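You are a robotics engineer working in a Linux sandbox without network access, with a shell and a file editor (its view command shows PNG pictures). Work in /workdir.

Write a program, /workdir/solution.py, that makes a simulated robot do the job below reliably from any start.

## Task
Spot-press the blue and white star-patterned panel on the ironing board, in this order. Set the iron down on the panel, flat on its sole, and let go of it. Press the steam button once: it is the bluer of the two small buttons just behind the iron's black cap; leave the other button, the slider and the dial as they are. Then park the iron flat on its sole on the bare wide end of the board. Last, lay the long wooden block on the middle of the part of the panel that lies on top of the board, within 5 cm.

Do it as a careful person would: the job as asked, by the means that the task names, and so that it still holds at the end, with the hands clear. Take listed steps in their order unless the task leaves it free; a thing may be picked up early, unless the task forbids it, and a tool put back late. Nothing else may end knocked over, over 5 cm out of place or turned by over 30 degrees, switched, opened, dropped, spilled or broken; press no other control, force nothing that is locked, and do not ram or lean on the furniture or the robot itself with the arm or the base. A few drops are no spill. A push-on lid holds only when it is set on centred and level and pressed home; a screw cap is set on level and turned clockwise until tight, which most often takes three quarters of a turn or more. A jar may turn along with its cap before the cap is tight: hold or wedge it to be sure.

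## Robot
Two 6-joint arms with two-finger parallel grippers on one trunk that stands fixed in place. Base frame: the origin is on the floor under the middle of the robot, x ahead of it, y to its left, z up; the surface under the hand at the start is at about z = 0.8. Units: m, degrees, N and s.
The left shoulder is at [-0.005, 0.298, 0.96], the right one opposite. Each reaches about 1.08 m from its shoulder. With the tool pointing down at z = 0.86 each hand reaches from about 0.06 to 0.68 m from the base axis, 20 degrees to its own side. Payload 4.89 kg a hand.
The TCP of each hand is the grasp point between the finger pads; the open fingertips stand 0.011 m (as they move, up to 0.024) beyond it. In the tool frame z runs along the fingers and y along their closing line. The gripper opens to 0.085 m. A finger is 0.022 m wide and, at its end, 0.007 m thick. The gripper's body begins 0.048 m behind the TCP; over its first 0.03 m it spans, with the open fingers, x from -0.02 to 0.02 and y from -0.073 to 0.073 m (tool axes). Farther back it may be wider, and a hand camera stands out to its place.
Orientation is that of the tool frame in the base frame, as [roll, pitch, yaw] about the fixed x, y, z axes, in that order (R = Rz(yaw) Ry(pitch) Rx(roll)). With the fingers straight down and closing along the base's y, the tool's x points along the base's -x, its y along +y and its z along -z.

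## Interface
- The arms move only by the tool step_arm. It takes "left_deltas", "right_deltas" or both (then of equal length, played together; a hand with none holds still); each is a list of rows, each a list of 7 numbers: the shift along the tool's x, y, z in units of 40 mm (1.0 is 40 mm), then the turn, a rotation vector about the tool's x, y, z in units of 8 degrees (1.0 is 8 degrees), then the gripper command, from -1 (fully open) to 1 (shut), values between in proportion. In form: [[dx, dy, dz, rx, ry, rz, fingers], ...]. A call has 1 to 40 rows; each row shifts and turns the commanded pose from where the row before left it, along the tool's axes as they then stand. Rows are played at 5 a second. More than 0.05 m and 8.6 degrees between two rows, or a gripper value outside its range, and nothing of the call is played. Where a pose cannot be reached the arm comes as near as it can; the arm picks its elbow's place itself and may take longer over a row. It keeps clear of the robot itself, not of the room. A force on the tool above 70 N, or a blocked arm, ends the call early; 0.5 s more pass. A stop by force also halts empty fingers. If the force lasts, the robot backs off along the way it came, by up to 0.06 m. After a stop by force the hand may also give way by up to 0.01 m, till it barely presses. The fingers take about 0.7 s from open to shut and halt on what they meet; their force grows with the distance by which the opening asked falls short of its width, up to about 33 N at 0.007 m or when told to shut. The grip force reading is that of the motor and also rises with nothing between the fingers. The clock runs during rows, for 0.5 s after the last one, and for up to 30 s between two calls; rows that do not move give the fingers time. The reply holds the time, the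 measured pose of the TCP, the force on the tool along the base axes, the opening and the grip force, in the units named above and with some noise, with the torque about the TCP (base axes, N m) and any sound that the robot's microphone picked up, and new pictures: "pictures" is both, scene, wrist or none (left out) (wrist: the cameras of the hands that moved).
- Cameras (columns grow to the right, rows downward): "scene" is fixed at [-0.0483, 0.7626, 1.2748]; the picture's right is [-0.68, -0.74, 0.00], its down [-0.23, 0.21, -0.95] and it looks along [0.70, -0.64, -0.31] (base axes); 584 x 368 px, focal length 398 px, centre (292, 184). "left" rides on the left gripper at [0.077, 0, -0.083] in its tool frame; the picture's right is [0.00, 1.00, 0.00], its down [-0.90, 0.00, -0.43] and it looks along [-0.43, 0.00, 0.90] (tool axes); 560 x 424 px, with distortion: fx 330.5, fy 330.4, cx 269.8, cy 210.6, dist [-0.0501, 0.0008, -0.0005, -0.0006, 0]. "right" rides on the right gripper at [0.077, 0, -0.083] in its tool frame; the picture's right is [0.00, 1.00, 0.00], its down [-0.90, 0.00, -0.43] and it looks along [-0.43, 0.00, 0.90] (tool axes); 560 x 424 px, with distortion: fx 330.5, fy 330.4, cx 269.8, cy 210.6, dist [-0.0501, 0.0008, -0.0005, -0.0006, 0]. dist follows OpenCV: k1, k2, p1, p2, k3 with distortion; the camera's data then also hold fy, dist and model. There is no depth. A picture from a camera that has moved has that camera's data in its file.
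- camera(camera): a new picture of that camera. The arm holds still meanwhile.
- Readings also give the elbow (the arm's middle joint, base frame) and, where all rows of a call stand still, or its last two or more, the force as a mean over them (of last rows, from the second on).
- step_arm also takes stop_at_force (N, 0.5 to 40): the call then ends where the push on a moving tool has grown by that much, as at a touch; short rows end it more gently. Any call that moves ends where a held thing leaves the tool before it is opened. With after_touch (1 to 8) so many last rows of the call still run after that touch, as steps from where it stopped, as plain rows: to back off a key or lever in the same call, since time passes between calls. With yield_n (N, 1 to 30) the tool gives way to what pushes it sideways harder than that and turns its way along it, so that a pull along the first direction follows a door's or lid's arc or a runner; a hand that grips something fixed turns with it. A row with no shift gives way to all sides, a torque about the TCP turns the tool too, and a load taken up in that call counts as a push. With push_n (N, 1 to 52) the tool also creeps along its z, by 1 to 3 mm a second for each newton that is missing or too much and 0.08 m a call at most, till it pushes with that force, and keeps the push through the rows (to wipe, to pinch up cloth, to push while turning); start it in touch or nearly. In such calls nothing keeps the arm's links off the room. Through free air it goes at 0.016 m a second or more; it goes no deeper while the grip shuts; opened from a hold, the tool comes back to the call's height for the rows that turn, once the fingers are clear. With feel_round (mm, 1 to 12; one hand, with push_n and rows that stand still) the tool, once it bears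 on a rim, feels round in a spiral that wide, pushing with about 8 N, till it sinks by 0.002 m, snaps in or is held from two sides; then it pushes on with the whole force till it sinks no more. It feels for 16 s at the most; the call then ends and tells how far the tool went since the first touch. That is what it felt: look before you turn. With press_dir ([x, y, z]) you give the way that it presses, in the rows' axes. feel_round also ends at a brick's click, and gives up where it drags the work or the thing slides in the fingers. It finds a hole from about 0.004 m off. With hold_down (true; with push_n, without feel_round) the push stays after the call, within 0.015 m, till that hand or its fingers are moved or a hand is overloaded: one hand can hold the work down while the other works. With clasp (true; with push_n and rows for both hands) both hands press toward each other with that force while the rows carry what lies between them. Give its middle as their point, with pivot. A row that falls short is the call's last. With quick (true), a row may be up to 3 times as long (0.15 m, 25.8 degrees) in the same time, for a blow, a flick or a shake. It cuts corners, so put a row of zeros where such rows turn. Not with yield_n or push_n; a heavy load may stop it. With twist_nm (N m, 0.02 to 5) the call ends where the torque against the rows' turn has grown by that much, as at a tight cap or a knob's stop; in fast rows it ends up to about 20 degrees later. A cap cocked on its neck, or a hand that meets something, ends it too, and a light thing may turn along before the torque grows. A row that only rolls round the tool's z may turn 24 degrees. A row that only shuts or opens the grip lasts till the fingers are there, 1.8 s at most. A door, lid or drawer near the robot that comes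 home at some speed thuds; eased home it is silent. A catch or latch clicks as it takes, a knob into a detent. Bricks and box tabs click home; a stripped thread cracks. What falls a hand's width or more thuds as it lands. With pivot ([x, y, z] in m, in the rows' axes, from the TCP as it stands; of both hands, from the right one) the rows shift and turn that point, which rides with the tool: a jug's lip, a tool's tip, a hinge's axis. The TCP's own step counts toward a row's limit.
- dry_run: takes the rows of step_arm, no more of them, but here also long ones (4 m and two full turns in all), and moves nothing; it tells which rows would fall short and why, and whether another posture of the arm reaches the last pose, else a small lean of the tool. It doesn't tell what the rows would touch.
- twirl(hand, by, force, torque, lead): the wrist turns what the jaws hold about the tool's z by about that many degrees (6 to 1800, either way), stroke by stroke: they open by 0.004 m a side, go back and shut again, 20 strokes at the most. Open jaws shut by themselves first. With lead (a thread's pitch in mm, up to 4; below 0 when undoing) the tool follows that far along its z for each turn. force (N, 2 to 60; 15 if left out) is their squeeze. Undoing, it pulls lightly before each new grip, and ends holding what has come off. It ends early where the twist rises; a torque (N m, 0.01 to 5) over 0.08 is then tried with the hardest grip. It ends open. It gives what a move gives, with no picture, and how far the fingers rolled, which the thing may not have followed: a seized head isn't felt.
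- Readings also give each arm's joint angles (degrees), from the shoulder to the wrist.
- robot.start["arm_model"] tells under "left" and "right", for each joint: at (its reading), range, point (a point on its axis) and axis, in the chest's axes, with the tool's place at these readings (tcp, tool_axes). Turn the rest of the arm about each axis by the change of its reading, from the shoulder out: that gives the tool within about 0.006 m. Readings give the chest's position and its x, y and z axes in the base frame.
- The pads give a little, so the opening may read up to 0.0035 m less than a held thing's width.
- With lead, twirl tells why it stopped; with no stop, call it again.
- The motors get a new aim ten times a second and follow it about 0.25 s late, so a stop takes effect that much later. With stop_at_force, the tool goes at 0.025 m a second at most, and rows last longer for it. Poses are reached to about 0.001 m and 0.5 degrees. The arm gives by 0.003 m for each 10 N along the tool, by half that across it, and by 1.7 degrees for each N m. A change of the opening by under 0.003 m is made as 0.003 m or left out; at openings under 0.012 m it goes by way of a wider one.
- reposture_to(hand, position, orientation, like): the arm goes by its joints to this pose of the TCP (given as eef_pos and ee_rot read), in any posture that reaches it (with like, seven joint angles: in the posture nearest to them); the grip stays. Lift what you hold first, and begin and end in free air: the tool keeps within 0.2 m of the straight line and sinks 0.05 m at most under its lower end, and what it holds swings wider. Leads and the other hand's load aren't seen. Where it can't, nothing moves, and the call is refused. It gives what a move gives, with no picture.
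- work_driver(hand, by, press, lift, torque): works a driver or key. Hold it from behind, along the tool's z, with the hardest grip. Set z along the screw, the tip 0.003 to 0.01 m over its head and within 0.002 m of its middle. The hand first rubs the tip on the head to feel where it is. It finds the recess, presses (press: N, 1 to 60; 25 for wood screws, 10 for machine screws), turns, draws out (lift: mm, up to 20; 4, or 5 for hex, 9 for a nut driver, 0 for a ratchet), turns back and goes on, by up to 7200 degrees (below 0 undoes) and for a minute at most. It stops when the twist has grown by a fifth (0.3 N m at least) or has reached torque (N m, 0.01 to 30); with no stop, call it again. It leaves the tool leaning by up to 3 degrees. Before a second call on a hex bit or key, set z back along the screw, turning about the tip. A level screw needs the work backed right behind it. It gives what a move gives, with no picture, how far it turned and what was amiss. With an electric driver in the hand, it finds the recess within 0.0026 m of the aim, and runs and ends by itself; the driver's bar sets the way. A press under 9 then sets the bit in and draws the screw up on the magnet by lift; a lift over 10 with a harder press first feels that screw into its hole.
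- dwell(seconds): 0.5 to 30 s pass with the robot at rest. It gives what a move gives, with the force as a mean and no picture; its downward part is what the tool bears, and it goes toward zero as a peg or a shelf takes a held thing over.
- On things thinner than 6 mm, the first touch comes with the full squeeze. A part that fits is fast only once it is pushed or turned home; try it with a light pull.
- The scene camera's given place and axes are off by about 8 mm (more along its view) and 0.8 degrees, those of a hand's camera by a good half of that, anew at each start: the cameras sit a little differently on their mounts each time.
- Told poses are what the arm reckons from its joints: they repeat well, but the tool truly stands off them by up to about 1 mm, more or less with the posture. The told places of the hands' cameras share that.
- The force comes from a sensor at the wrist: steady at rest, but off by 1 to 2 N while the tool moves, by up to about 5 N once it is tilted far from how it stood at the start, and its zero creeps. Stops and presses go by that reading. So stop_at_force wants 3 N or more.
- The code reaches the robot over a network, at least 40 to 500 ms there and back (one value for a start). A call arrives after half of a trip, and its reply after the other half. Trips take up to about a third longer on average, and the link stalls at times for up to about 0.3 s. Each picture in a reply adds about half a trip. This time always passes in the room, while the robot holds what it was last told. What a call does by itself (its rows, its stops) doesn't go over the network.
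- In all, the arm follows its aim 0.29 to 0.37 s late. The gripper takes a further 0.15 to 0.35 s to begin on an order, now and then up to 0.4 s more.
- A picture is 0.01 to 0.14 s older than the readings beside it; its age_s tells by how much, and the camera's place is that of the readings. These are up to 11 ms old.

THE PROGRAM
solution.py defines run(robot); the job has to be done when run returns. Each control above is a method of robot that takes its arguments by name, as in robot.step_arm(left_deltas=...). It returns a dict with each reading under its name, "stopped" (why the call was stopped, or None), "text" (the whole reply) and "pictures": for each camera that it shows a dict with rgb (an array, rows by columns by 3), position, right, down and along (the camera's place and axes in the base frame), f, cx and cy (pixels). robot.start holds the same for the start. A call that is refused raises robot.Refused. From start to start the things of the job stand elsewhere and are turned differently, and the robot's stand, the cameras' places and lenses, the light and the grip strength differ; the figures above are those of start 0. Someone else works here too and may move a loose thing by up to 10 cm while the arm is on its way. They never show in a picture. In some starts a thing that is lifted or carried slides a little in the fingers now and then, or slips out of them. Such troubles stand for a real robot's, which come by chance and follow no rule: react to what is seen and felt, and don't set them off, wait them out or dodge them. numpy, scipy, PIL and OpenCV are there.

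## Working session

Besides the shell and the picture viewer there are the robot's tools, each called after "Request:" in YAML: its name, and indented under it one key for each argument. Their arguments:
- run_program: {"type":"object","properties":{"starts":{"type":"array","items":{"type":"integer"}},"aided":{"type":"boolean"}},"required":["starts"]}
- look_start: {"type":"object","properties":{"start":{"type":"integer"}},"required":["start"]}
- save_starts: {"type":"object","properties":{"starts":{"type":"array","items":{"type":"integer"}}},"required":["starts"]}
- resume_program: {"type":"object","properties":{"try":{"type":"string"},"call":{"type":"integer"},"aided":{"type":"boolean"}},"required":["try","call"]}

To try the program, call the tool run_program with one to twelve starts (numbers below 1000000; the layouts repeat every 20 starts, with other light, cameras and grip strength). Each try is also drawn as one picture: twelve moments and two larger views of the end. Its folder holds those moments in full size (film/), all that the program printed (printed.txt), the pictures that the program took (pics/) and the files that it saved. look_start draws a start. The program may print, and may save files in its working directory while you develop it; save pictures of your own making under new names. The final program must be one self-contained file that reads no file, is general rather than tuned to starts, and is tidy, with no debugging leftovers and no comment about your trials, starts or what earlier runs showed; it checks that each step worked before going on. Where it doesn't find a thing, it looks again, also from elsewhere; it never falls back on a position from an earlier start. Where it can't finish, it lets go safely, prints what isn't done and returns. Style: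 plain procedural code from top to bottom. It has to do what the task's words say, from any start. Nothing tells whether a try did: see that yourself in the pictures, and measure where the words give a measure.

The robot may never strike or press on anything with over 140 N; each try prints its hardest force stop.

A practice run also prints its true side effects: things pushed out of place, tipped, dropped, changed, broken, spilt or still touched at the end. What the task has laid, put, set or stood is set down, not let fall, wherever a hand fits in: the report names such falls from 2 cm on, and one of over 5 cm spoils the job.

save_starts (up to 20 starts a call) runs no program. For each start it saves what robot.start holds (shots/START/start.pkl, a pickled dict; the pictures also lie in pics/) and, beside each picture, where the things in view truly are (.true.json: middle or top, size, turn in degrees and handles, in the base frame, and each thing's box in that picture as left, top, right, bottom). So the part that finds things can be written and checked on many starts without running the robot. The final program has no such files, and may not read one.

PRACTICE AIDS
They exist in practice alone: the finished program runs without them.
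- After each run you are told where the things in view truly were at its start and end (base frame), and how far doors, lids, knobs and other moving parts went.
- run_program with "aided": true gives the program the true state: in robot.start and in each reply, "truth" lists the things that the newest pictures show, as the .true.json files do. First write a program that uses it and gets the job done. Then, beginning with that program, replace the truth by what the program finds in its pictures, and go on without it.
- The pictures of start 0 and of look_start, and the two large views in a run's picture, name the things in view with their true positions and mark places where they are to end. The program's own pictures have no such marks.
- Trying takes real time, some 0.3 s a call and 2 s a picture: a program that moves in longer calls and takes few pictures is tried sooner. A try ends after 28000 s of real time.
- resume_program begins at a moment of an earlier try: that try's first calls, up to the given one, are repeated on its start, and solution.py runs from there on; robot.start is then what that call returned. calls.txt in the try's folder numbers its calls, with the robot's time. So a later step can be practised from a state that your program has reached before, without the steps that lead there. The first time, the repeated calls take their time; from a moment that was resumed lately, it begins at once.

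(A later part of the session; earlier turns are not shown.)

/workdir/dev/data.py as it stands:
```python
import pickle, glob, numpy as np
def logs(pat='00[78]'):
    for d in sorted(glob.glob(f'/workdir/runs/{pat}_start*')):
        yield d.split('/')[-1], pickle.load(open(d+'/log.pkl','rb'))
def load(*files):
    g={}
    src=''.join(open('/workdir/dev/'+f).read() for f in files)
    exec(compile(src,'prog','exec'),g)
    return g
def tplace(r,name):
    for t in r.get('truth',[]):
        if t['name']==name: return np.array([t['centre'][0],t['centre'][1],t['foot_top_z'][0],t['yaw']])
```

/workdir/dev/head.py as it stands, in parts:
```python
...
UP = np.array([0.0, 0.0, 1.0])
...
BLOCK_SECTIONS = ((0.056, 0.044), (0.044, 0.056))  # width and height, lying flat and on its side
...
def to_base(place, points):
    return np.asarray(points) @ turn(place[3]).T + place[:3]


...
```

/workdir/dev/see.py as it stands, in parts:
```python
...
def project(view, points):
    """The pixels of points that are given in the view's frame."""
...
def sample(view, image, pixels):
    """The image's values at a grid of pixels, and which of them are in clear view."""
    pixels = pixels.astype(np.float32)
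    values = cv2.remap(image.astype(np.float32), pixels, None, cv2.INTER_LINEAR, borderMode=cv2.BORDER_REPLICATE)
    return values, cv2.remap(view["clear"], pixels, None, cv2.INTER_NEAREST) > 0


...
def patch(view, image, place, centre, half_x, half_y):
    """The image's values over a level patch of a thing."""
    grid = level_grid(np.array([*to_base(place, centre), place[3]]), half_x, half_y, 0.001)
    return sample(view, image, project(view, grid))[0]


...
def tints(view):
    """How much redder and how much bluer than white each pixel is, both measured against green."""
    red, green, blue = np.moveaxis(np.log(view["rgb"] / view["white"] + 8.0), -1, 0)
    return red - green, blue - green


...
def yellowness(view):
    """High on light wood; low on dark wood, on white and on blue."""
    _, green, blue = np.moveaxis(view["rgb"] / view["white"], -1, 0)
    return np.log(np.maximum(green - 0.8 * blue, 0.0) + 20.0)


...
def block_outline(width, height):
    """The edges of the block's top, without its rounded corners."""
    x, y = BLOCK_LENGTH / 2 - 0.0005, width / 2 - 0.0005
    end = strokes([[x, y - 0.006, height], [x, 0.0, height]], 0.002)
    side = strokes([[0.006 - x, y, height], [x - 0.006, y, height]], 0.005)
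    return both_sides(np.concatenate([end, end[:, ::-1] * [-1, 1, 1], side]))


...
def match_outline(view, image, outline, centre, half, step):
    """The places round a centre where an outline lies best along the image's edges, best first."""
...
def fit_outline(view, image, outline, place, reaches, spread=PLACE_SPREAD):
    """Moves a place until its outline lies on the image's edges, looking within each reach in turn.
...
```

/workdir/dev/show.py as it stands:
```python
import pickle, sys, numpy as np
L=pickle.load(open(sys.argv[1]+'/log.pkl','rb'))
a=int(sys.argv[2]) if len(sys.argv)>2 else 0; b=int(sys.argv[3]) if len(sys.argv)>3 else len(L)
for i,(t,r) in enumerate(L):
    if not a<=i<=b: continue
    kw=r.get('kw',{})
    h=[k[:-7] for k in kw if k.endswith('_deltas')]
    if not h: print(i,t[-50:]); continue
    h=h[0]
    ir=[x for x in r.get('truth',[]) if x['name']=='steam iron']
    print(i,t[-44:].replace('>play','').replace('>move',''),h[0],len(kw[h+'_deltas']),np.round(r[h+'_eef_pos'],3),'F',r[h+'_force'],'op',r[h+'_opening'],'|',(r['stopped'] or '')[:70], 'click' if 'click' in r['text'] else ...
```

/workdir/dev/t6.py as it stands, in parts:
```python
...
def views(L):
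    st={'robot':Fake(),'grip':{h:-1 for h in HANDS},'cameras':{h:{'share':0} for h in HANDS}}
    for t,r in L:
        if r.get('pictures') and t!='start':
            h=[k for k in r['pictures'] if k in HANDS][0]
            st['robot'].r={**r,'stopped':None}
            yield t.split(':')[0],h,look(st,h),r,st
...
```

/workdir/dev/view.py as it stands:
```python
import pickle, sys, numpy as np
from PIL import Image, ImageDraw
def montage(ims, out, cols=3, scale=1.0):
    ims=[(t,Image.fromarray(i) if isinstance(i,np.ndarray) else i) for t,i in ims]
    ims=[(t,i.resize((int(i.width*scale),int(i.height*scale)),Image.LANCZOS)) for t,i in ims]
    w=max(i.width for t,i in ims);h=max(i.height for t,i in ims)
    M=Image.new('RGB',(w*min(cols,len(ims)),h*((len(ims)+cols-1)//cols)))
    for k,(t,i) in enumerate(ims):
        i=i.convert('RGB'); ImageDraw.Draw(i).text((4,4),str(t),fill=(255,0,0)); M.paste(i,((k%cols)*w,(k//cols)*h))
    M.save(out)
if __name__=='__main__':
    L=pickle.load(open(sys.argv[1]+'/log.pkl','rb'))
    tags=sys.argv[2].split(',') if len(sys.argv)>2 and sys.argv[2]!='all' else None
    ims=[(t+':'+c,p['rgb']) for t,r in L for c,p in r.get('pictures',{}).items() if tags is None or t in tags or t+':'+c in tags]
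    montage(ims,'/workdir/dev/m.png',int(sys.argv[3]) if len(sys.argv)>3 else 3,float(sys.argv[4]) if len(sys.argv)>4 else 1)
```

Request:
run_program:
  starts: [40,41,42,43]

```text
start 40: the program ran to its end; ended at 264 s after 116 calls; force stops 0; side effects: none; picture: runs/011_start40/film.png
truly, at the start (base frame, m): steam iron middle [0.845, -0.408, 0.993], turned -90.0 degrees; ironing board top [0.785, -0.02, 0.9], turned -80.0 degrees; steam burst button middle [0.855, -0.43, 1.026], slid to -0.0 (shut 0.0, open 0.005); ironing board wide end top [0.7, 0.39, 0.9], turned -80.0 degrees; wooden clapper middle [0.344, 0.211, 0.822], turned -127.0 degrees; steam slider middle [0.845, -0.404, 1.03], slid to 0.012 (shut 0.0, open 0.012); spray button middle [0.835, -0.43, 1.026], slid to -0.0 (shut 0.0, open 0.005)
truly, at the end (base frame, m): steam iron middle [0.713, 0.388, 0.993], turned -169.0 degrees; ironing board top [0.785, -0.02, 0.9], turned -80.0 degrees; steam burst button middle [0.693, 0.374, 1.026], slid to -0.0 (shut 0.0, open 0.005); wooden clapper middle [0.81, -0.021, 0.923], turned -30.0 degrees; iron filler cap middle [0.651, 0.375, 1.027], turned -169.0 degrees; spray button middle [0.689, 0.393, 1.026], slid to -0.0 (shut 0.0, open 0.005)
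truly, parts that move: steam burst button slides from 0 (shut) to 5 (open) mm: -0 at the start, -0 to 3 on the way, -0 at the end; steam slider slides from 0 (shut) to 12 (open) mm: 12 at the start, 12 to 12 on the way, 12 at the end; spray button slides from 0 (shut) to 5 (open) mm: -0 at the start, -0 to -0 on the way, -0 at the end; heat dial turns from 0 (shut) to 120 (open) degrees: 0 at the start, 0 to 0 on the way, 0 at the end

start 41: the program ran to its end; ended at 177 s after 71 calls; force stops 0; side effects: none; picture: runs/011_start41/film.png
truly, at the start (base frame, m): steam iron middle [0.821, -0.394, 0.994], turned -94.0 degrees; ironing board top [0.835, -0.02, 0.9], turned -80.0 degrees; steam burst button middle [0.83, -0.417, 1.026], slid to -0.0 (shut 0.0, open 0.005); ironing board wide end top [0.75, 0.39, 0.9], turned -80.0 degrees; wooden clapper middle [0.322, 0.274, 0.822], turned 31.0 degrees
truly, at the end (base frame, m): steam iron middle [0.768, 0.385, 0.993], turned -169.0 degrees; ironing board top [0.835, -0.02, 0.9], turned -80.0 degrees; steam burst button middle [0.748, 0.371, 1.026], slid to -0.0 (shut 0.0, open 0.005); wooden clapper middle [0.322, 0.274, 0.822], turned 31.0 degrees; iron filler cap middle [0.705, 0.373, 1.027], turned -169.0 degrees; spray button middle [0.744, 0.39, 1.026], slid to -0.0 (shut 0.0, open 0.005); steam slider middle [0.771, 0.386, 1.03], slid to 0.012 (shut 0.0, open 0.012)
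truly, parts that move: steam burst button slides from 0 (shut) to 5 (open) mm: -0 at the start, -0 to 2.8 on the way, -0 at the end; steam slider slides from 0 (shut) to 12 (open) mm: 12 at the start, 12 to 12 on the way, 12 at the end; spray button slides from 0 (shut) to 5 (open) mm: -0 at the start, -0 to -0 on the way, -0 at the end; heat dial turns from 0 (shut) to 120 (open) degrees: 0 at the start, 0 to 0 on the way, 0 at the end
Not done: laying the block on the panel (the left arm does not reach [ 0.201 -0.403  0.895]).

start 42: the program ran to its end; ended at 231 s after 101 calls; force stops 0; side effects: none; picture: runs/011_start42/film.png
truly, at the start (base frame, m): steam iron middle [0.898, -0.324, 0.994], turned -80.0 degrees; ironing board top [0.835, 0.03, 0.9], turned -80.0 degrees; steam burst button middle [0.912, -0.344, 1.026], slid to -0.0 (shut 0.0, open 0.005); ironing board wide end top [0.75, 0.44, 0.9], turned -80.0 degrees; wooden clapper middle [0.294, -0.218, 0.822], turned -103.0 degrees
truly, at the end (base frame, m): steam iron middle [0.77, 0.435, 0.993], turned -169.0 degrees; ironing board top [0.835, 0.03, 0.9], turned -80.0 degrees; steam burst button middle [0.75, 0.421, 1.026], slid to -0.0 (shut 0.0, open 0.005); wooden clapper middle [0.855, 0.028, 0.923], turned -26.0 degrees; iron filler cap middle [0.707, 0.422, 1.027], turned -169.0 degrees; spray button middle [0.746, 0.44, 1.026], slid to -0.0 (shut 0.0, open 0.005)
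truly, parts that move: steam burst button slides from 0 (shut) to 5 (open) mm: -0 at the start, -0 to 3 on the way, -0 at the end; steam slider slides from 0 (shut) to 12 (open) mm: 12 at the start, 12 to 12 on the way, 12 at the end; spray button slides from 0 (shut) to 5 (open) mm: -0 at the start, -0 to -0 on the way, -0 at the end; heat dial turns from 0 (shut) to 120 (open) degrees: 0 at the start, 0 to 0 on the way, 0 at the end

start 43: the program ran to its end; ended at 233 s after 101 calls; force stops 0; side effects: none; picture: runs/011_start43/film.png
truly, at the start (base frame, m): steam iron middle [0.937, -0.355, 0.993], turned -79.0 degrees; ironing board top [0.835, 0.03, 0.9], turned -81.0 degrees; steam burst button middle [0.951, -0.375, 1.026], slid to -0.0 (shut 0.0, open 0.005); ironing board wide end top [0.75, 0.44, 0.9], turned -81.0 degrees; wooden clapper middle [0.316, -0.126, 0.822], turned 163.0 degrees
truly, at the end (base frame, m): steam iron middle [0.769, 0.438, 0.993], turned -170.0 degrees; ironing board top [0.835, 0.03, 0.9], turned -81.0 degrees; steam burst button middle [0.749, 0.424, 1.026], slid to -0.0 (shut 0.0, open 0.005); wooden clapper middle [0.862, 0.02, 0.923], turned -151.0 degrees; iron filler cap middle [0.707, 0.426, 1.027], turned -170.0 degrees; spray button middle [0.745, 0.443, 1.026], slid to -0.0 (shut 0.0, open 0.005); steam slider middle [0.773, 0.438, 1.03], slid to 0.012 (shut 0.0, open 0.012)
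truly, parts that move: steam burst button slides from 0 (shut) to 5 (open) mm: -0 at the start, -0 to 3.1 on the way, -0 at the end; steam slider slides from 0 (shut) to 12 (open) mm: 12 at the start, 12 to 12 on the way, 12 at the end; spray button slides from 0 (shut) to 5 (open) mm: -0 at the start, -0 to -0 on the way, -0 at the end; heat dial turns from 0 (shut) to 120 (open) degrees: 0 at the start, 0 to 0 on the way, 0 at the end
```

```bash
cd /workdir/dev; python show.py ../runs/011_start41 25 80 | cut -c1-200
```

```text
25 run>bring_iron>find_iron>look r 1 [ 0.828 -0.071  1.204] F [0.7, -0.8, -1.0] op 0.0852 |   
26 run>press_steam>look r 1 [ 0.828 -0.071  1.204] F [0.5, -0.8, -1.0] op 0.0852 |   
27 run>press_steam>set_grip r 1 [ 0.828 -0.071  1.204] F [0.8, -0.9, -1.3] op 0.0 |   
28 run>press_steam>set_grip r 2 [ 0.828 -0.071  1.204] F [0.6, -1.1, -1.1] op 0.0 |   
29 run>press_steam>come_down>go r 5 [ 0.832 -0.078  1.12 ] F [-0.1, -0.3, -0.3] op 0.0 |   
30 run>press_steam>come_down r 11 [ 0.859 -0.066  1.08 ] F [-0.2, -0.4, -0.9] op 0.0 |   
31 run>press_steam>look r 1 [ 0.859 -0.066  1.081] F [-0.3, -0.6, -1.0] op 0.0 |   
32 run>press_steam>go r 3 [ 0.859 -0.065  1.066] F [0.7, -0.4, -0.2] op 0.0 |   
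33 run>press_steam>push_till_click r 21 [ 0.858 -0.066  1.057] F [0.9, -0.2, 3.1] op 0.0 |   
34 run>press_steam>push_till_click r 2 [ 0.858 -0.066  1.056] F [1.0, -0.1, 3.1] op 0.0 |   
35 run>press_steam>push_till_click r 2 [ 0.858 -0.066  1.056] F [1.2, -0.1, 3.4] op 0.0 |   
36 run>press_steam>push_till_click r 2 [ 0.858 -0.066  1.056] F [1.0, 0.0, 3.8] op 0.0 |   
37 run>press_steam>push_till_click r 2 [ 0.858 -0.066  1.055] F [0.8, -0.1, 4.9] op 0.0 |  click 
38 run>press_steam>push_till_click r 3 [ 0.859 -0.066  1.054] F [0.7, 0.0, 5.3] op 0.0 |   
39 run>press_steam r 4 [ 0.858 -0.066  1.086] F [0.7, -0.2, -1.1] op 0.0 |   
40 run>press_steam>set_grip r 1 [ 0.858 -0.066  1.086] F [-0.2, -0.4, -0.8] op 0.0852 |   
41 run>press_steam>set_grip r 2 [ 0.858 -0.066  1.086] F [-0.2, -0.3, -1.0] op 0.0852 |   
42 run>find_iron>use>rest>travel>go r 20 [ 0.421 -0.505  1.279] F [-0.3, 0.2, -0.7] op 0.0852 |   
43 run>find_iron>travel>go l 19 [ 0.819 -0.009  1.199] F [-0.2, -0.5, -0.4] op 0.0852 |   
44 run>find_iron>look l 1 [ 0.819 -0.008  1.199] F [0.1, -0.3, -0.3] op 0.0852 |   
45 bring_iron>grasp_iron>come_down>go l 6 [ 0.867 -0.008  1.102] F [0.0, -0.5, 0.1] op 0.0852 |   
46 un>bring_iron>grasp_iron>come_down l 11 [ 0.894 -0.021  1.061] F [-0.4, -0.4, 0.1] op 0.0852 |   
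47 run>bring_iron>grasp_iron>look l 1 [ 0.894 -0.021  1.061] F [-0.4, -0.1, 0.2] op 0.0852 |   
48 run>bring_iron>grasp_iron l 10 [ 0.912 -0.03   1.016] F [-0.2, -0.3, -0.2] op 0.0852 |   
49 run>bring_iron>grasp_iron>look l 1 [ 0.912 -0.03   1.016] F [-0.1, -0.5, 0.2] op 0.0852 |   
50 run>bring_iron>grasp_iron>set_grip l 1 [ 0.912 -0.03   1.017] F [0.1, -1.5, 2.7] op 0.0292 |   
51 run>bring_iron>grasp_iron>set_grip l 2 [ 0.912 -0.03   1.017] F [0.2, -1.4, 2.7] op 0.0292 |   
52 run>bring_iron l 32 [0.805 0.393 1.05 ] F [0.3, -0.2, -15.4] op 0.0292 |   
53 run>bring_iron>set_down l 31 [0.806 0.394 1.017] F [0.7, -0.8, -10.3] op 0.0292 | stopped in row 21 (left hand): the force on the tool changed by as muc  
54 run>bring_iron>set_down l 31 [0.806 0.394 1.017] F [-0.5, -0.9, -11.4] op 0.0292 | stopped in row 5 (left hand): the force on the tool changed by as much  
55 run>bring_iron>let_go>set_grip l 1 [0.805 0.394 1.017] F [0.1, -0.1, -0.1] op 0.0848 |   
56 run>bring_iron>let_go>set_grip l 2 [0.805 0.394 1.017] F [0.1, -0.1, 0.3] op 0.0848 |   
57 run>bring_iron>let_go l 4 [0.788 0.405 1.062] F [0.1, -0.3, -0.5] op 0.0848 |   
58 run>bring_iron>find_iron>travel>go l 8 [0.771 0.387 1.212] F [-0.3, -0.3, -0.6] op 0.0848 |   
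59 run>bring_iron>find_iron>look l 1 [0.771 0.387 1.212] F [-0.6, 0.2, -0.4] op 0.0848 |   
60 run>survey>overview>travel>go l 12 [0.521 0.209 1.449] F [-0.3, 0.4, -0.7] op 0.0848 |   
61 run>survey>overview>look l 1 [0.521 0.209 1.45 ] F [-0.4, 0.2, -0.3] op 0.0848 |   
62 survey>overview>use>rest>travel>go l 11 [0.419 0.504 1.28 ] F [-0.7, -0.4, -0.7] op 0.0848 |   
63 run>survey>overview>travel>go r 11 [ 0.521 -0.21   1.449] F [0.3, -0.1, -1.7] op 0.0852 |   
64 run>survey>overview>look r 1 [ 0.521 -0.21   1.449] F [0.6, 0.2, -1.9] op 0.0852 |   
65 run>lay_block>find_block>travel>go r 8 [ 0.293 -0.17   1.298] F [0.7, 0.8, 0.2] op 0.0852 |   
66 run>lay_block>find_block>look r 1 [ 0.294 -0.17   1.299] F [0.9, 1.0, 0.1] op 0.0852 |   
67 run>lay_block>use>rest>travel>go r 11 [ 0.419 -0.504  1.28 ] F [0.2, 0.5, -0.2] op 0.0852 |   
68 run>lay_block>travel>go l 35 [ 0.212 -0.339  1.173] F [-0.4, 0.5, -0.2] op 0.0848 |   
69 run>lay_block>travel>go l 9 [ 0.212 -0.339  1.174] F [-0.4, 0.6, -0.3] op 0.0848 |   
70 run>lay_block>travel>go l 9 [ 0.212 -0.339  1.173] F [-0.1, 0.8, -0.4] op 0.0848 |   
71 run>withdraw>use>rest>travel>go l 25 [0.42  0.505 1.28 ] F [-0.2, -0.2, -0.3] op 0.0848 |   
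```

View /workdir/runs/011_start41/film.png

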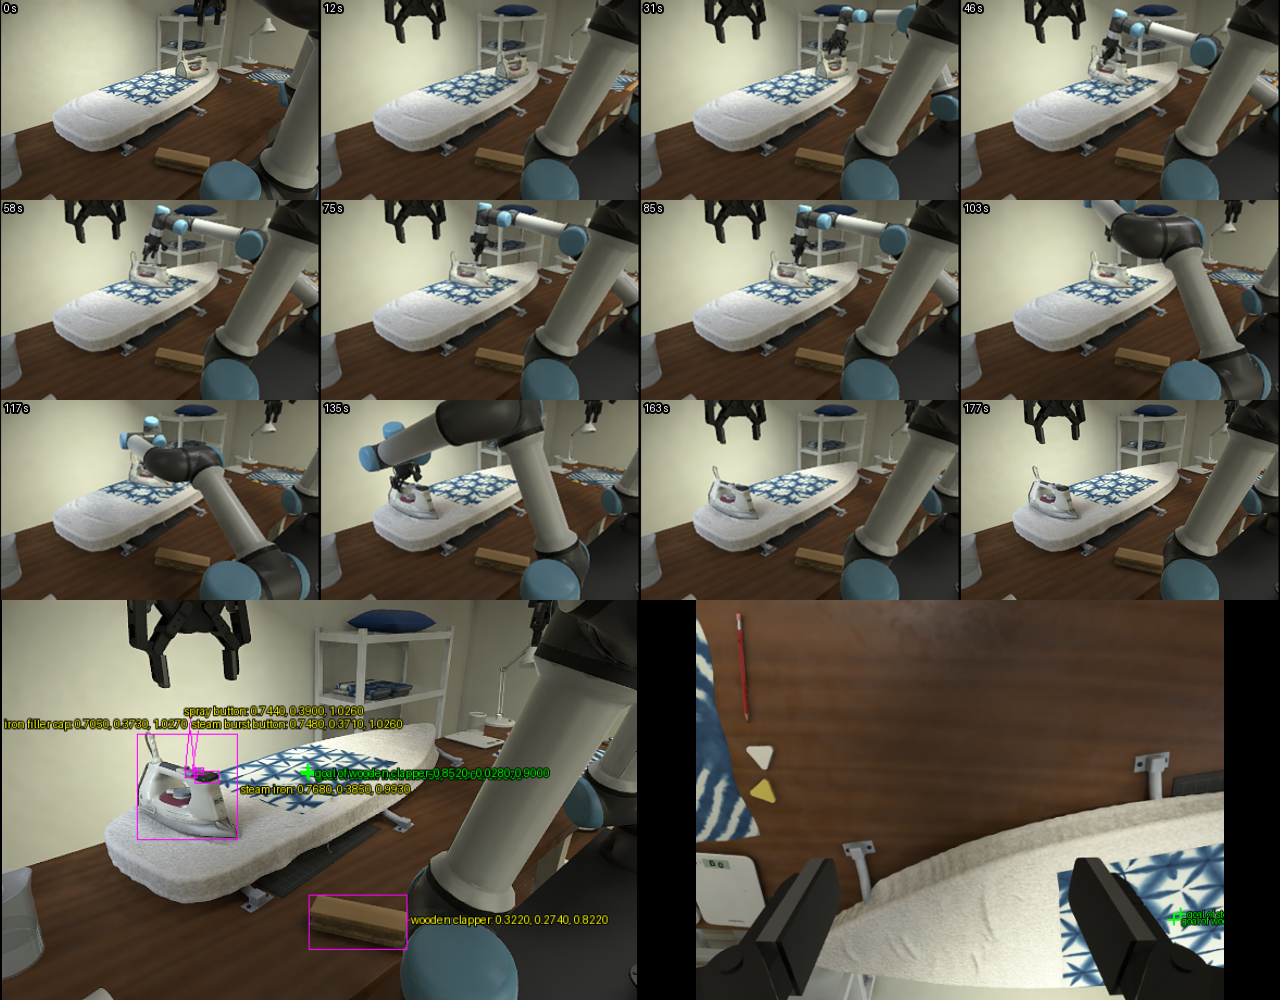

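```bash
cd /workdir/dev; cat t6.py; cat > t9.py <<'E'
import pickle, numpy as np, cv2
from data import *
import t6
L=pickle.load(open('../runs/011_start41/log.pkl','rb'))
r=L[66][1]
cv2.imwrite('m.png', cv2.resize(r['pictures']['right']['rgb'][...,::-1],None,fx=1.5,fy=1.5))
E
python - <<'E'
import pickle, numpy as np, cv2
L=pickle.load(open('/workdir/runs/011_start41/log.pkl','rb'))
r=L[66][1]
cv2.imwrite('/workdir/dev/m.png', cv2.resize(r['pictures']['right']['rgb'][...,::-1],None,fx=1.5,fy=1.5))
E
for s in 40 42 43; do echo $s; python show.py ../runs/011_start$s | grep -v "set_grip" | cut -c1-130 | sed -n '50,200p'; done
```

```text
from data import *; import cv2, sys, time
from view import montage
g=load('head.py','motion.py','see.py'); globals().update(g)
class Fake:
    def step_arm(self,**kw): return self.r
def views(L):
    st={'robot':Fake(),'grip':{h:-1 for h in HANDS},'cameras':{h:{'share':0} for h in HANDS}}
    for t,r in L:
        if r.get('pictures') and t!='start':
            h=[k for k in r['pictures'] if k in HANDS][0]
            st['robot'].r={**r,'stopped':None}
            yield t.split(':')[0],h,look(st,h),r,st
def err(p,P,ref=(0,0,0),sym=360):
    return np.r_[to_own(P,to_base(p,ref))-ref, ((p[3]-P[3]+sym/2)%sym-sym/2)/1000]*1000
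def draw(v,outline,*places):
    im=v['rgb'].astype(np.uint8).copy()
    for pp,col in zip(places,((0,255,0),(255,0,0))):
        if pp is None: continue
        for q in project(v,to_base(pp,outline.mean(1))): cv2.circle(im,tuple(int(round(x)) for x in q),1,col,-1)
    return im
def stats(R):
    np.set_printoptions(suppress=True,linewidth=150,precision=2)
    for t,a in R.items():
        a=np.array(a,float); print(t,len(a),'\n mean',np.nanmean(a,0),'\n min ',np.nanmin(a,0),'\n max ',np.nanmax(a,0))
if __name__=='__main__':
    R={}; bad=[]
    add=lambda k,x:R.setdefault(k,[]).append(x)
    for n,L in logs():
        sv=[]; B=np.array([t for t in L[0][1]['truth'] if t['name']=='ironing board'][0]['top'])
        BP=np.array([*(B+[0.017,-0.008,0]),-80.5]); blk=tplace(L[0][1],'wooden clapper')
        for t,h,v,r,st in views(L):
            if t=='survey':
                sv.append(v); add('cal',[st['cameras'][h]['share']])
                if len(sv)==2:
                    t0=time.time(); b=board_in(sv)
                    if b is None: print(n,'no board'); continue
                    add('board',[*err(b['place'],BP),b['length']*1000,b['far']*1000,*np.array(b['park'])*1000,time.time()-t0])
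                    pl=red_plate(sv,np.array([*BOARD_ZONE[0],b['place'][2]]),*BOARD_ZONE[1]); add('plate',to_own(P0,pl)*1000)
                else: P0=tplace(r,'steam iron')
            if t=='iron':
                P=tplace(r,'steam iron'); p=iron_in(v,P[:3]+[0.02,-0.02,0.008])
                if p is None:
                    p,s=fit_outline(v,brightness(v),iron_outline(),P,(0.004,0.002,0.0015))
                    print(n,h,round(s,2),red_plate([v], to_base(P, PLATE * [1, 1, 0]), 0.07, 0.07) is not None,bluer_side(v,p)); bad.append((n+t,draw(v,iron_outline(),P)))
                else: add('iron',[*err(p,P,(0,0,0.13)),bluer_side(v,p)])
            if t.startswith('ironcheck'):
                add('side',[bluer_side(v,p)])
                if bluer_side(v,p)!=1: print(n,t,'side',err(p,tplace(r,'steam iron')).round(1))
            if t in('search','block','blockcheck'):
                P=tplace(r,'wooden clapper')
                if t=='blockcheck': p,s=block_fit(v,P+[0.004,-0.004,0,2])
                else: p=block_in(v,np.array([0.36,0.17*(1 if h=='left' else -1)]) if t=='search' else P,0.5 if t=='search' else 0.3,[0.8,0.9]); s=block_fit(v,p)[1] if p is not None else 0
                if p is not None and P is not None: e=err(p,P,sym=180); add(t,[*e,s])
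                if (p is None)!=(P is None) or p is not None and (np.abs(e).max()>12 or s<0.6): bad.append((f'{n} {t} {s:.2f}',draw(v,block_outline(),P,p)))
    stats(R); print(len(bad))
    if bad: montage(bad[:12],'m.png',4,0.75)
40
61 bring_iron>grasp_iron>come_down>go l 6 [0.82  0.052 1.101] F [0.3, 0.4, -0.3] op 0.0853 |   
62 un>bring_iron>grasp_iron>come_down l 11 [0.847 0.039 1.061] F [0.3, 0.1, -0.1] op 0.0853 |   
63 run>bring_iron>grasp_iron>look l 1 [0.847 0.039 1.061] F [0.5, -0.1, 0.0] op 0.0853 |   
64 run>bring_iron>grasp_iron l 11 [0.852 0.038 1.01 ] F [-0.1, -0.3, 0.1] op 0.0853 |   
65 run>bring_iron>grasp_iron>look l 1 [0.852 0.038 1.011] F [0.0, 0.1, 0.0] op 0.0853 |   
68 run>bring_iron l 29 [0.754 0.397 1.045] F [0.9, 0.0, -15.7] op 0.0292 |   
69 run>bring_iron>set_down l 31 [0.755 0.397 1.01 ] F [0.8, 0.2, -12.8] op 0.0292 | stopped in row 23 (left hand): the force on th
70 run>bring_iron>set_down l 31 [0.755 0.397 1.01 ] F [-0.9, -0.8, -11.6] op 0.0292 | stopped in row 4 (left hand): the force on t
73 run>bring_iron>let_go l 4 [0.748 0.398 1.06 ] F [0.1, 0.4, -0.4] op 0.0853 |   
74 run>bring_iron>find_iron>travel>go l 6 [0.721 0.39  1.214] F [-0.1, -0.2, 0.0] op 0.0853 |   
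75 run>bring_iron>find_iron>look l 1 [0.721 0.39  1.213] F [-0.3, -0.3, 0.2] op 0.0853 |   
76 run>survey>overview>travel>go l 11 [0.521 0.21  1.45 ] F [0.9, 0.3, -0.2] op 0.0853 |   
77 run>survey>overview>look l 1 [0.52 0.21 1.45] F [1.2, 0.6, -0.2] op 0.0853 |   
78 survey>overview>use>rest>travel>go l 11 [0.42  0.504 1.28 ] F [0.0, 0.0, -0.3] op 0.0853 |   
79 run>survey>overview>travel>go r 11 [ 0.52  -0.21   1.449] F [-0.4, -0.5, -0.9] op 0.0853 |   
80 run>survey>overview>look r 1 [ 0.52 -0.21  1.45] F [-0.6, -0.6, -0.8] op 0.0853 |   
81 run>lay_block>find_block>travel>go r 8 [ 0.293 -0.171  1.299] F [-0.3, -0.6, 0.5] op 0.0853 |   
82 run>lay_block>find_block>look r 1 [ 0.294 -0.171  1.299] F [0.1, -0.3, 0.6] op 0.0853 |   
83 run>lay_block>use>rest>travel>go r 11 [ 0.42  -0.504  1.28 ] F [0.3, 0.4, -0.3] op 0.0853 |   
84 run>lay_block>travel>go l 27 [0.319 0.177 0.897] F [0.4, -0.4, 0.3] op 0.0853 |   
85 run>lay_block>look l 1 [0.319 0.178 0.897] F [0.3, -0.4, 0.3] op 0.0853 |   
86 run>lay_block>find_block>travel>go l 27 [0.289 0.179 1.154] F [-0.3, 0.0, -0.4] op 0.0853 |   
87 run>lay_block>find_block>look l 1 [0.289 0.179 1.154] F [0.1, 0.1, -0.3] op 0.0853 |   
88 run>lay_block>find_block>travel>go l 5 [0.293 0.17  1.299] F [0.1, -0.1, -0.6] op 0.0853 |   
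89 run>lay_block>find_block>look l 1 [0.293 0.17  1.298] F [-0.3, 0.1, -0.8] op 0.0853 |   
90 run>lay_block>travel>go l 16 [0.344 0.212 0.897] F [0.2, -0.7, -0.4] op 0.0853 |   
91 run>lay_block>look l 1 [0.344 0.212 0.897] F [0.5, -0.3, -0.3] op 0.0853 |   
92 run>lay_block>go l 2 [0.345 0.212 0.869] F [0.0, -0.2, 0.0] op 0.0853 |   
93 run>lay_block l 10 [0.346 0.213 0.824] F [0.1, -0.3, 0.1] op 0.0853 |   
96 run>lay_block l 27 [0.346 0.214 0.948] F [0.4, -0.1, -0.8] op 0.0008 | stopped in row 6 (left hand): the held thing left the to
99 run>lay_block>let_go l 4 [0.345 0.214 0.998] F [0.0, -0.3, -0.2] op 0.0853 |   
100 run>lay_block>find_block>travel>go l 13 [0.314 0.214 1.153] F [0.1, 0.1, -0.2] op 0.0853 |   
101 run>lay_block>find_block>look l 1 [0.314 0.214 1.153] F [0.2, 0.2, 0.0] op 0.0853 |   
102 run>lay_block>travel>go l 26 [0.345 0.211 0.896] F [-0.1, 0.1, 0.2] op 0.0853 |   
103 run>lay_block>look l 1 [0.345 0.211 0.896] F [0.1, -0.6, -0.1] op 0.0853 |   
104 run>lay_block>go l 2 [0.346 0.208 0.868] F [0.3, -0.3, 0.0] op 0.0853 |   
105 run>lay_block l 9 [0.346 0.208 0.824] F [0.1, 0.1, -0.1] op 0.0853 |   
108 run>lay_block l 27 [ 0.81  -0.02   0.965] F [-0.4, 0.0, -3.6] op 0.0559 |   
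109 run>lay_block>set_down l 30 [ 0.81  -0.021  0.929] F [0.2, 0.1, -2.8] op 0.0559 | stopped in row 21 (left hand): the force on 
110 run>lay_block>set_down l 31 [ 0.81  -0.021  0.929] F [0.1, -0.1, -2.8] op 0.0559 | stopped in row 4 (left hand): the force on 
113 run>lay_block>let_go l 4 [ 0.81  -0.02   0.979] F [-0.1, 0.0, -0.4] op 0.0853 |   
114 run>lay_block>find_block>travel>go l 12 [0.718 0.016 1.244] F [0.5, 0.4, -0.8] op 0.0853 |   
115 run>lay_block>find_block>look l 1 [0.718 0.016 1.244] F [0.8, -0.2, -0.9] op 0.0853 |   
116 run>withdraw>use>rest>travel>go l 17 [0.42  0.504 1.278] F [-0.2, -0.8, -0.2] op 0.0853 |   
42
61 _iron>find_iron>use>rest>travel>go r 18 [ 0.422 -0.505  1.281] F [0.3, 0.2, 0.3] op 0.0849 |   
62 run>bring_iron>find_iron>travel>go l 19 [0.827 0.017 1.204] F [-1.3, 1.1, -0.6] op 0.0853 |   
63 run>bring_iron>find_iron>look l 1 [0.828 0.016 1.203] F [-1.4, 0.9, -0.7] op 0.0853 |   
64 bring_iron>grasp_iron>come_down>go l 6 [0.883 0.015 1.103] F [-1.6, 1.4, 0.0] op 0.0853 |   
65 un>bring_iron>grasp_iron>come_down l 11 [0.91  0.003 1.063] F [-1.1, 1.1, -0.1] op 0.0853 |   
66 run>bring_iron>grasp_iron>look l 1 [0.91  0.003 1.063] F [-1.0, 1.3, 0.0] op 0.0853 |   
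67 run>bring_iron>grasp_iron l 10 [ 0.93  -0.007  1.017] F [-1.7, 1.0, -0.3] op 0.0853 |   
68 run>bring_iron>grasp_iron>look l 1 [ 0.93  -0.007  1.018] F [-1.5, 1.1, -0.3] op 0.0853 |   
71 run>bring_iron l 35 [0.81  0.446 1.056] F [-1.0, 0.7, -15.7] op 0.0291 |   
72 run>bring_iron>set_down l 31 [0.81  0.446 1.017] F [-0.9, 1.4, -10.3] op 0.0291 | stopped in row 25 (left hand): the force on t
73 run>bring_iron>set_down l 31 [0.81  0.446 1.017] F [-0.9, 1.0, -10.4] op 0.0291 | stopped in row 4 (left hand): the force on th
76 run>bring_iron>let_go l 4 [0.791 0.455 1.062] F [-1.2, 1.4, -0.9] op 0.0853 |   
77 run>bring_iron>find_iron>travel>go l 8 [0.775 0.439 1.215] F [0.1, 0.7, -0.1] op 0.0849 |   
78 run>bring_iron>find_iron>look l 1 [0.775 0.439 1.215] F [0.0, 0.7, -0.1] op 0.0853 |   
79 run>survey>overview>travel>go l 12 [0.522 0.209 1.451] F [-0.4, 1.1, -0.2] op 0.0853 |   
80 run>survey>overview>look l 1 [0.522 0.209 1.451] F [-0.2, 0.3, -0.4] op 0.0853 |   
81 survey>overview>use>rest>travel>go l 11 [0.421 0.504 1.28 ] F [0.4, 0.5, -0.2] op 0.0853 |   
82 run>survey>overview>travel>go r 11 [ 0.519 -0.21   1.45 ] F [1.0, 0.6, -0.1] op 0.0849 |   
83 run>survey>overview>look r 1 [ 0.519 -0.21   1.45 ] F [1.3, 0.4, 0.1] op 0.0849 |   
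84 run>lay_block>find_block>travel>go r 8 [ 0.294 -0.171  1.298] F [0.3, -0.4, 0.2] op 0.0849 |   
85 run>lay_block>find_block>look r 1 [ 0.294 -0.171  1.298] F [0.5, -0.5, -0.1] op 0.0849 |   
86 run>lay_block>use>rest>travel>go r 11 [ 0.42  -0.504  1.28 ] F [0.5, -0.1, 0.7] op 0.0849 |   
87 run>lay_block>travel>go l 30 [ 0.292 -0.212  0.896] F [-0.3, 0.7, 0.3] op 0.0853 |   
88 run>lay_block>look l 1 [ 0.292 -0.212  0.896] F [0.2, 0.8, 0.3] op 0.0853 |   
89 run>lay_block>go l 2 [ 0.294 -0.22   0.867] F [0.3, 0.9, 0.0] op 0.0853 |   
90 run>lay_block l 9 [ 0.293 -0.221  0.822] F [-0.5, 1.0, 0.5] op 0.0853 |   
93 run>lay_block l 31 [0.859 0.027 0.968] F [-0.5, 0.4, -3.0] op 0.0561 |   
94 run>lay_block>set_down l 31 [0.858 0.028 0.923] F [-0.6, 0.9, -1.9] op 0.0561 | stopped in row 27 (left hand): the force on the
95 run>lay_block>set_down l 30 [0.859 0.028 0.923] F [-0.3, 0.8, -2.2] op 0.0561 | stopped in row 3 (left hand): the force on the 
98 run>lay_block>let_go l 4 [0.856 0.028 0.971] F [-0.1, -0.2, -0.7] op 0.0853 |   
99 run>lay_block>find_block>travel>go l 12 [0.752 0.065 1.241] F [-0.6, 1.1, -0.5] op 0.0853 |   
100 run>lay_block>find_block>look l 1 [0.752 0.065 1.241] F [-0.8, 1.0, -0.4] op 0.0853 |   
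101 run>withdraw>use>rest>travel>go l 16 [0.419 0.503 1.28 ] F [0.4, 0.0, -0.2] op 0.0853 |   
43
61 _iron>find_iron>use>rest>travel>go r 19 [ 0.419 -0.503  1.28 ] F [0.4, 0.0, 0.2] op 0.0852 |   
62 run>bring_iron>find_iron>travel>go l 18 [0.82  0.045 1.204] F [0.9, 0.5, 0.1] op 0.0852 |   
63 run>bring_iron>find_iron>look l 1 [0.82  0.045 1.204] F [1.3, 0.2, 0.0] op 0.0852 |   
64 bring_iron>grasp_iron>come_down>go l 6 [0.873 0.044 1.101] F [0.7, 0.3, -0.3] op 0.0852 |   
65 un>bring_iron>grasp_iron>come_down l 10 [0.899 0.032 1.06 ] F [1.2, -0.1, 0.4] op 0.0852 |   
66 run>bring_iron>grasp_iron>look l 1 [0.899 0.032 1.061] F [1.1, 0.3, 0.2] op 0.0852 |   
67 run>bring_iron>grasp_iron l 10 [0.915 0.027 1.014] F [1.3, -0.2, 0.4] op 0.0852 |   
68 run>bring_iron>grasp_iron>look l 1 [0.915 0.027 1.014] F [1.5, -0.2, 0.3] op 0.0852 |   
71 run>bring_iron l 32 [0.811 0.446 1.047] F [1.6, -0.3, -15.8] op 0.0292 |   
72 run>bring_iron>set_down l 31 [0.81  0.445 1.013] F [3.6, -0.3, -10.5] op 0.0292 | stopped in row 22 (left hand): the force on t
73 run>bring_iron>set_down l 31 [0.81  0.445 1.013] F [0.6, -1.9, -10.7] op 0.0292 | stopped in row 4 (left hand): the force on th
76 run>bring_iron>let_go l 4 [0.794 0.45  1.061] F [1.4, -0.1, -0.7] op 0.0852 |   
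77 run>bring_iron>find_iron>travel>go l 7 [0.776 0.439 1.212] F [0.9, 0.1, -0.8] op 0.0852 |   
78 run>bring_iron>find_iron>look l 1 [0.776 0.439 1.212] F [0.7, 0.1, -0.6] op 0.0852 |   
79 run>survey>overview>travel>go l 12 [0.519 0.211 1.45 ] F [1.5, -0.6, -0.2] op 0.0852 |   
80 run>survey>overview>look l 1 [0.518 0.21  1.449] F [1.3, -0.2, -0.1] op 0.0852 |   
81 survey>overview>use>rest>travel>go l 11 [0.419 0.505 1.28 ] F [0.9, 0.1, -0.4] op 0.0852 |   
82 run>survey>overview>travel>go r 11 [ 0.52  -0.21   1.449] F [-0.5, -0.7, 0.1] op 0.0852 |   
83 run>survey>overview>look r 1 [ 0.52  -0.21   1.449] F [-0.3, -0.6, 0.2] op 0.0852 |   
84 run>lay_block>find_block>travel>go r 8 [ 0.293 -0.169  1.299] F [0.0, 0.0, 0.1] op 0.0852 |   
85 run>lay_block>find_block>look r 1 [ 0.294 -0.169  1.299] F [0.3, 0.1, 0.0] op 0.0852 |   
86 run>lay_block>travel>go r 12 [ 0.309 -0.13   0.896] F [-0.4, 0.3, 0.3] op 0.0852 |   
87 run>lay_block>look r 1 [ 0.309 -0.13   0.895] F [0.1, 0.1, 0.0] op 0.0852 |   
88 run>lay_block>go r 2 [ 0.312 -0.125  0.869] F [-0.1, -0.2, 0.1] op 0.0852 |   
89 run>lay_block r 10 [ 0.318 -0.126  0.824] F [0.1, 0.0, 0.5] op 0.0852 |   
92 run>lay_block r 29 [0.864 0.022 0.966] F [-0.5, 0.4, -3.1] op 0.056 |   
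93 run>lay_block>set_down r 30 [0.863 0.021 0.926] F [0.2, -0.2, -2.9] op 0.056 | stopped in row 23 (right hand): the force on the
94 run>lay_block>set_down r 30 [0.864 0.021 0.925] F [-0.8, -0.2, -1.6] op 0.056 | stopped in row 4 (right hand): the force on the
97 run>lay_block>let_go r 4 [0.857 0.018 0.974] F [0.3, 0.1, -0.3] op 0.0852 |   
98 run>lay_block>find_block>travel>go r 12 [ 0.748 -0.024  1.236] F [-0.2, 0.2, -0.5] op 0.0852 |   
99 run>lay_block>find_block>look r 1 [ 0.748 -0.024  1.236] F [-0.4, 0.1, -0.6] op 0.0852 |   
100 run>withdraw>use>rest>travel>go r 17 [ 0.418 -0.503  1.282] F [0.1, -0.2, 0.2] op 0.0852 |   
101 run>withdraw>use>rest>travel>go r 1 [ 0.421 -0.504  1.28 ] F [0.3, -0.2, 0.0] op 0.0852 |   
```

View /workdir/dev/m.png

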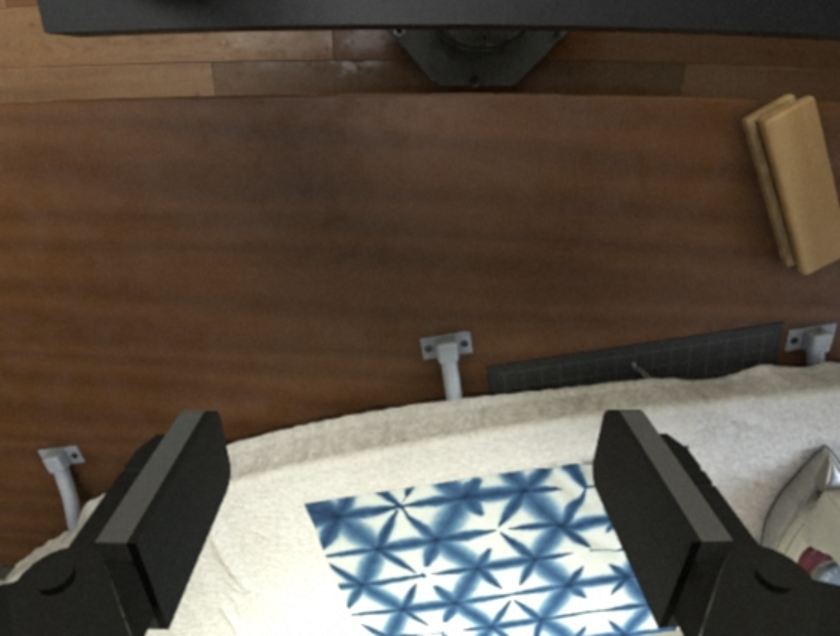

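```bash
cd /workdir/dev; python - <<'E'
import pickle, numpy as np
for s in (40,41,42,43):
    L=pickle.load(open(f'../runs/011_start{s}/log.pkl','rb'))
    print(s)
    for i,(t,r) in enumerate(L):
        if 'push_till' in t or t.endswith('press_steam>go>move>play'):
            h=[k[:-7] for k in r['kw'] if k.endswith('_deltas')][0]
            print('  ',i,len(r['kw'][h+'_deltas']),r[h+'_eef_pos'],r[h+'_force'],r['clock'],'click' in r['text'], r['stopped'])
print(L[i][1].keys())
print([r['text'] for t,r in L if t!='start' and 'click' in r['text']][0])
E
ls ../runs/010*/ | head -30; cat ../runs/010*/printed.txt | head -70
```

```text
40
   32 3 [0.8081, -0.0657, 1.0654] [-0.2, 0.3, 0.0] 70.3 False None
   33 21 [0.808, -0.066, 1.056] [0.1, -0.1, 1.5] 75.3 False None
   34 2 [0.8079, -0.066, 1.0558] [0.1, -0.1, 2.9] 76.4 False None
   35 2 [0.8079, -0.066, 1.0549] [0.2, -0.3, 3.7] 77.5 False None
   36 2 [0.8079, -0.0661, 1.0545] [-0.1, 0.2, 3.8] 78.7 False None
   37 2 [0.8076, -0.0663, 1.0542] [-0.5, -0.3, 4.0] 79.8 False None
   38 2 [0.8077, -0.0662, 1.0537] [-0.5, -0.2, 4.9] 80.9 True None
   39 3 [0.8079, -0.0661, 1.053] [-0.7, -0.4, 5.7] 82.2 False None
41
   32 3 [0.8587, -0.0654, 1.0665] [0.7, -0.4, -0.2] 75.1 False None
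   33 21 [0.8585, -0.0656, 1.0568] [0.9, -0.2, 3.1] 80.2 False None
   34 2 [0.8585, -0.0658, 1.0561] [1.0, -0.1, 3.1] 81.5 False None
   35 2 [0.8585, -0.0659, 1.0558] [1.2, -0.1, 3.4] 82.8 False None
   36 2 [0.8584, -0.0657, 1.0555] [1.0, 0.0, 3.8] 84.0 False None
   37 2 [0.8582, -0.0657, 1.0547] [0.8, -0.1, 4.9] 85.4 True None
   38 3 [0.8587, -0.0657, 1.0543] [0.7, 0.0, 5.3] 86.9 False None
42
   32 3 [0.8823, -0.1123, 1.068] [1.0, 0.2, 0.8] 68.8 False None
   33 21 [0.8823, -0.1123, 1.0578] [0.9, 0.5, 0.7] 73.7 False None
   34 2 [0.8821, -0.1123, 1.0575] [0.6, 0.0, 2.2] 74.7 False None
   35 2 [0.882, -0.1123, 1.0573] [1.1, 0.2, 3.2] 75.8 False None
   36 2 [0.8819, -0.1123, 1.0561] [1.6, -0.2, 4.0] 76.9 False None
   37 2 [0.8819, -0.1124, 1.0557] [1.6, 0.2, 4.5] 78.0 False None
   38 2 [0.8817, -0.1123, 1.055] [1.8, 0.2, 5.0] 79.0 False None
   39 2 [0.8818, -0.1123, 1.0544] [2.0, 0.3, 5.9] 80.1 True None
   40 3 [0.8818, -0.1123, 1.0539] [2.5, 0.6, 6.1] 81.4 False None
43
   32 3 [0.8759, -0.1255, 1.0671] [-0.1, 0.4, -0.4] 71.7 False None
   33 20 [0.876, -0.1258, 1.0574] [0.0, 0.0, 0.4] 76.5 False None
   34 2 [0.8759, -0.1258, 1.0571] [-0.3, 0.1, 2.1] 77.7 False None
   35 2 [0.8755, -0.1259, 1.0565] [0.3, 0.1, 3.2] 78.9 False None
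   36 2 [0.8755, -0.1259, 1.0562] [0.0, 0.1, 3.4] 80.0 False None
   37 2 [0.8756, -0.1259, 1.0556] [0.0, 0.1, 3.7] 81.2 False None
   38 2 [0.8757, -0.1257, 1.0549] [0.5, 0.3, 4.4] 82.4 False None
   39 2 [0.8758, -0.126, 1.0544] [0.8, 0.1, 5.1] 83.6 True None
   40 3 [0.8756, -0.1259, 1.0539] [1.1, 0.2, 5.4] 85.0 False None
dict_keys(['stopped', 'text', 'clock', 'left_eef_pos', 'left_ee_rot', 'left_force', 'left_ft_torque', 'left_opening', 'left_finger_force', 'left_joint angles', 'left_elbow', 'right_eef_pos', 'right_ee_rot', 'right_force', 'right_ft_torque', 'right_opening', 'right_finger_force', 'right_joint angles', 'right_elbow', "right joints allow a turn about the tool's z of", 'chest position', 'chest axes', 'pictures', 'kw'])
clock: 83.6
left_eef_pos: [0.4193, 0.5041, 1.2802]
left_ee_rot: [179.8, 0.3, 179.9]
left_force: [0.1, 0.2, 0.0]
left_ft_torque: [-0.02, 0.03, 0.0]
left_opening: 0.0852
left_finger_force: 0.1
left_joint angles: [-34.4, -16.2, 0.0, 83.1, 67.3, 90.0, -34.5]
left_elbow: [-0.034, 0.347, 1.3681]
right_eef_pos: [0.8758, -0.126, 1.0544]
right_ee_rot: [179.9, 8.2, -161.5]
right_force: [0.8, 0.1, 5.1]
right_ft_torque: [-0.03, 0.06, -0.01]
right_opening: 0.0
right_finger_force: 25.5
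right_joint angles: [10.6, 52.1, 0.0, 29.4, 89.5, 88.7, -7.9]
right_elbow: [0.3881, -0.3521, 1.221]
right joints allow a turn about the tool's z of: [180.0, -160.0]
chest position: [0.0, -0.0, 0.96]
chest axes: [[1.0, 0.0, 0.0001], [0.0, 1.0, 0.0], [-0.0001, 0.0, 1.0]]
heard: click
calls.txt
film
film.png
printed.txt
solution.py
(0, 0) [ 0.6 -0.5 11.6] [-0.1, -0.3, 6.4] 1  0.0
(0, 0) [ 0.4 -0.3 11.7] [-0.2, -0.4, 5.4] 1  0.0
(0.002, 0) [ 2.7 -1.2 11.4] [-1.4, -3.0, 6.2] 1  0.0
(-0.002, 0) [-1.4 -0.7 11.1] [-1.4, -3.4, 5.5] 1  0.0
(0, 0.002) [ 0.8  1.4 11.4] [-2.8, -2.3, 6.1] 1  0.0
(0, -0.002) [ 0.5 -2.4 14.7] [0.0, -0.4, 0.6] 1  0.0
(0, -0.004) [ 0.4 -4.4 15.6] [0.0, 0.0, 0.8] 0  0.0
(0.004, 0) [ 4.5 -0.1 14.1] [-0.1, -0.6, 0.8] 0  0.0
```

```bash
cd /workdir/dev; cat > t9.py <<'E'
from t6 import *
import pickle
TR={'011_start40':[0.344,0.211,0.8,-127],'011_start41':[0.322,0.274,0.8,31],'011_start42':[0.294,-0.218,0.8,-103],'011_start43':[0.316,-0.126,0.8,163]}
out=[]
for n,L in logs('0[01][781]'):
    blk=None
    if n in TR: blk=np.array(TR[n],float)
    elif 'truth' in L[0][1]: blk=tplace(L[0][1],'wooden clapper')
    for t,h,v,r,st in views(L):
        z=r[h+'_eef_pos'][2]
        if t=='search' or ('find_block' in t and z>1.28):
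            P=tplace(r,'wooden clapper')
            if P is None: P=blk
            out.append((n,h,{k:(x.astype(np.float16) if k=='rgb' else x) for k,x in v.items()},P))
pickle.dump(out,open('search.pkl','wb')); print(len(out))
E
python t9.py; cat > t10.py <<'E'
from t6 import *
import pickle
for n,h,v,P in pickle.load(open('search.pkl','rb')):
    v['rgb']=v['rgb'].astype(np.float32)
    image, blue = yellowness(v), tints(v)[1]
    near=np.array([0.36,0.17 if h=='left' else -0.17])
    T=[];F=[]
    for z in (0.8,):
        for w,hh in BLOCK_SECTIONS:
            o=block_outline(w,hh)
            for p in match_outline(v,image,o,np.array([*near,z]),0.45,0.004)[:4]:
                p,s=fit_outline(v,image,o,p,(0.008,0.005,0.003,0.002),np.array([0.01,0.01,1e-5,5]))
                vis=sample(v,image,project(v,to_base(p,o.mean(1)))[None])[1].mean()
                wood=np.median(patch(v,blue,p,hh*UP,0.07,0.015))
                (T if P is not None and np.linalg.norm(p[:2]-P[:2])<0.1 else F).append((round(s,2),round(vis,2),round(float(wood),2),w,None if P is None else round(1000*np.linalg.norm(p[:2]-P[:2]))))
    print(n,h,'T',max(T,default=None),'F',max(F,default=None))
E
python t10.py | sed 's/np.float64//g'
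```

```text
29
008_start22 right T ((0.67), (1.0), -0.3, 0.056, 4) F None
008_start22 left T None F ((0.35), (1.0), -0.25, 0.044, 719)
008_start24 right T ((0.65), (1.0), -0.31, 0.056, 10) F None
008_start24 left T None F ((0.34), (1.0), 0.07, 0.044, 487)
008_start25 right T ((0.62), (1.0), -0.31, 0.044, 11) F None
008_start25 left T ((0.48), (1.0), -0.31, 0.044, 38) F None
008_start26 right T ((0.75), (1.0), -0.29, 0.056, 22) F ((0.35), (1.0), -0.22, 0.044, 382)
008_start26 left T ((1.0), (1.0), -0.39, 0.056, 2) F None
008_start28 right T ((0.86), (1.0), -0.24, 0.056, 5) F None
008_start28 left T None F ((0.41), (0.92), -0.12, 0.056, 381)
008_start30 right T ((0.95), (1.0), -0.28, 0.056, 2) F None
008_start30 left T ((0.84), (0.88), -0.38, 0.056, 15) F None
008_start31 right T ((0.73), (1.0), -0.26, 0.056, 3) F None
008_start31 left T ((0.92), (1.0), -0.28, 0.056, 6) F None
008_start32 right T ((0.99), (1.0), -0.28, 0.056, 1) F None
008_start32 left T ((0.65), (1.0), -0.31, 0.044, 12) F None
008_start33 right T ((0.56), (1.0), -0.27, 0.056, 6) F None
008_start33 left T ((1.0), (1.0), -0.36, 0.056, 5) F None
008_start34 right T ((0.63), (1.0), -0.3, 0.056, 5) F None
008_start34 left T ((0.88), (1.0), -0.35, 0.056, 2) F None
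008_start36 right T ((0.81), (1.0), -0.28, 0.056, 9) F None
008_start36 left T ((1.0), (1.0), -0.27, 0.056, 1) F None
008_start37 right T ((0.97), (1.0), -0.13, 0.056, 6) F None
008_start37 left T ((0.99), (1.0), -0.31, 0.056, 2) F None
011_start40 right T ((0.52), (1.0), -0.19, 0.056, 40) F ((0.37), (1.0), -0.22, 0.044, 365)
011_start40 left T ((1.0), (1.0), -0.32, 0.056, 1) F None
011_start41 right T None F ((0.57), (1.0), -0.17, 0.056, 697)
011_start42 right T ((0.89), (1.0), -0.35, 0.056, 4) F None
011_start43 right T ((0.91), (1.0), -0.23, 0.056, 6) F None
```

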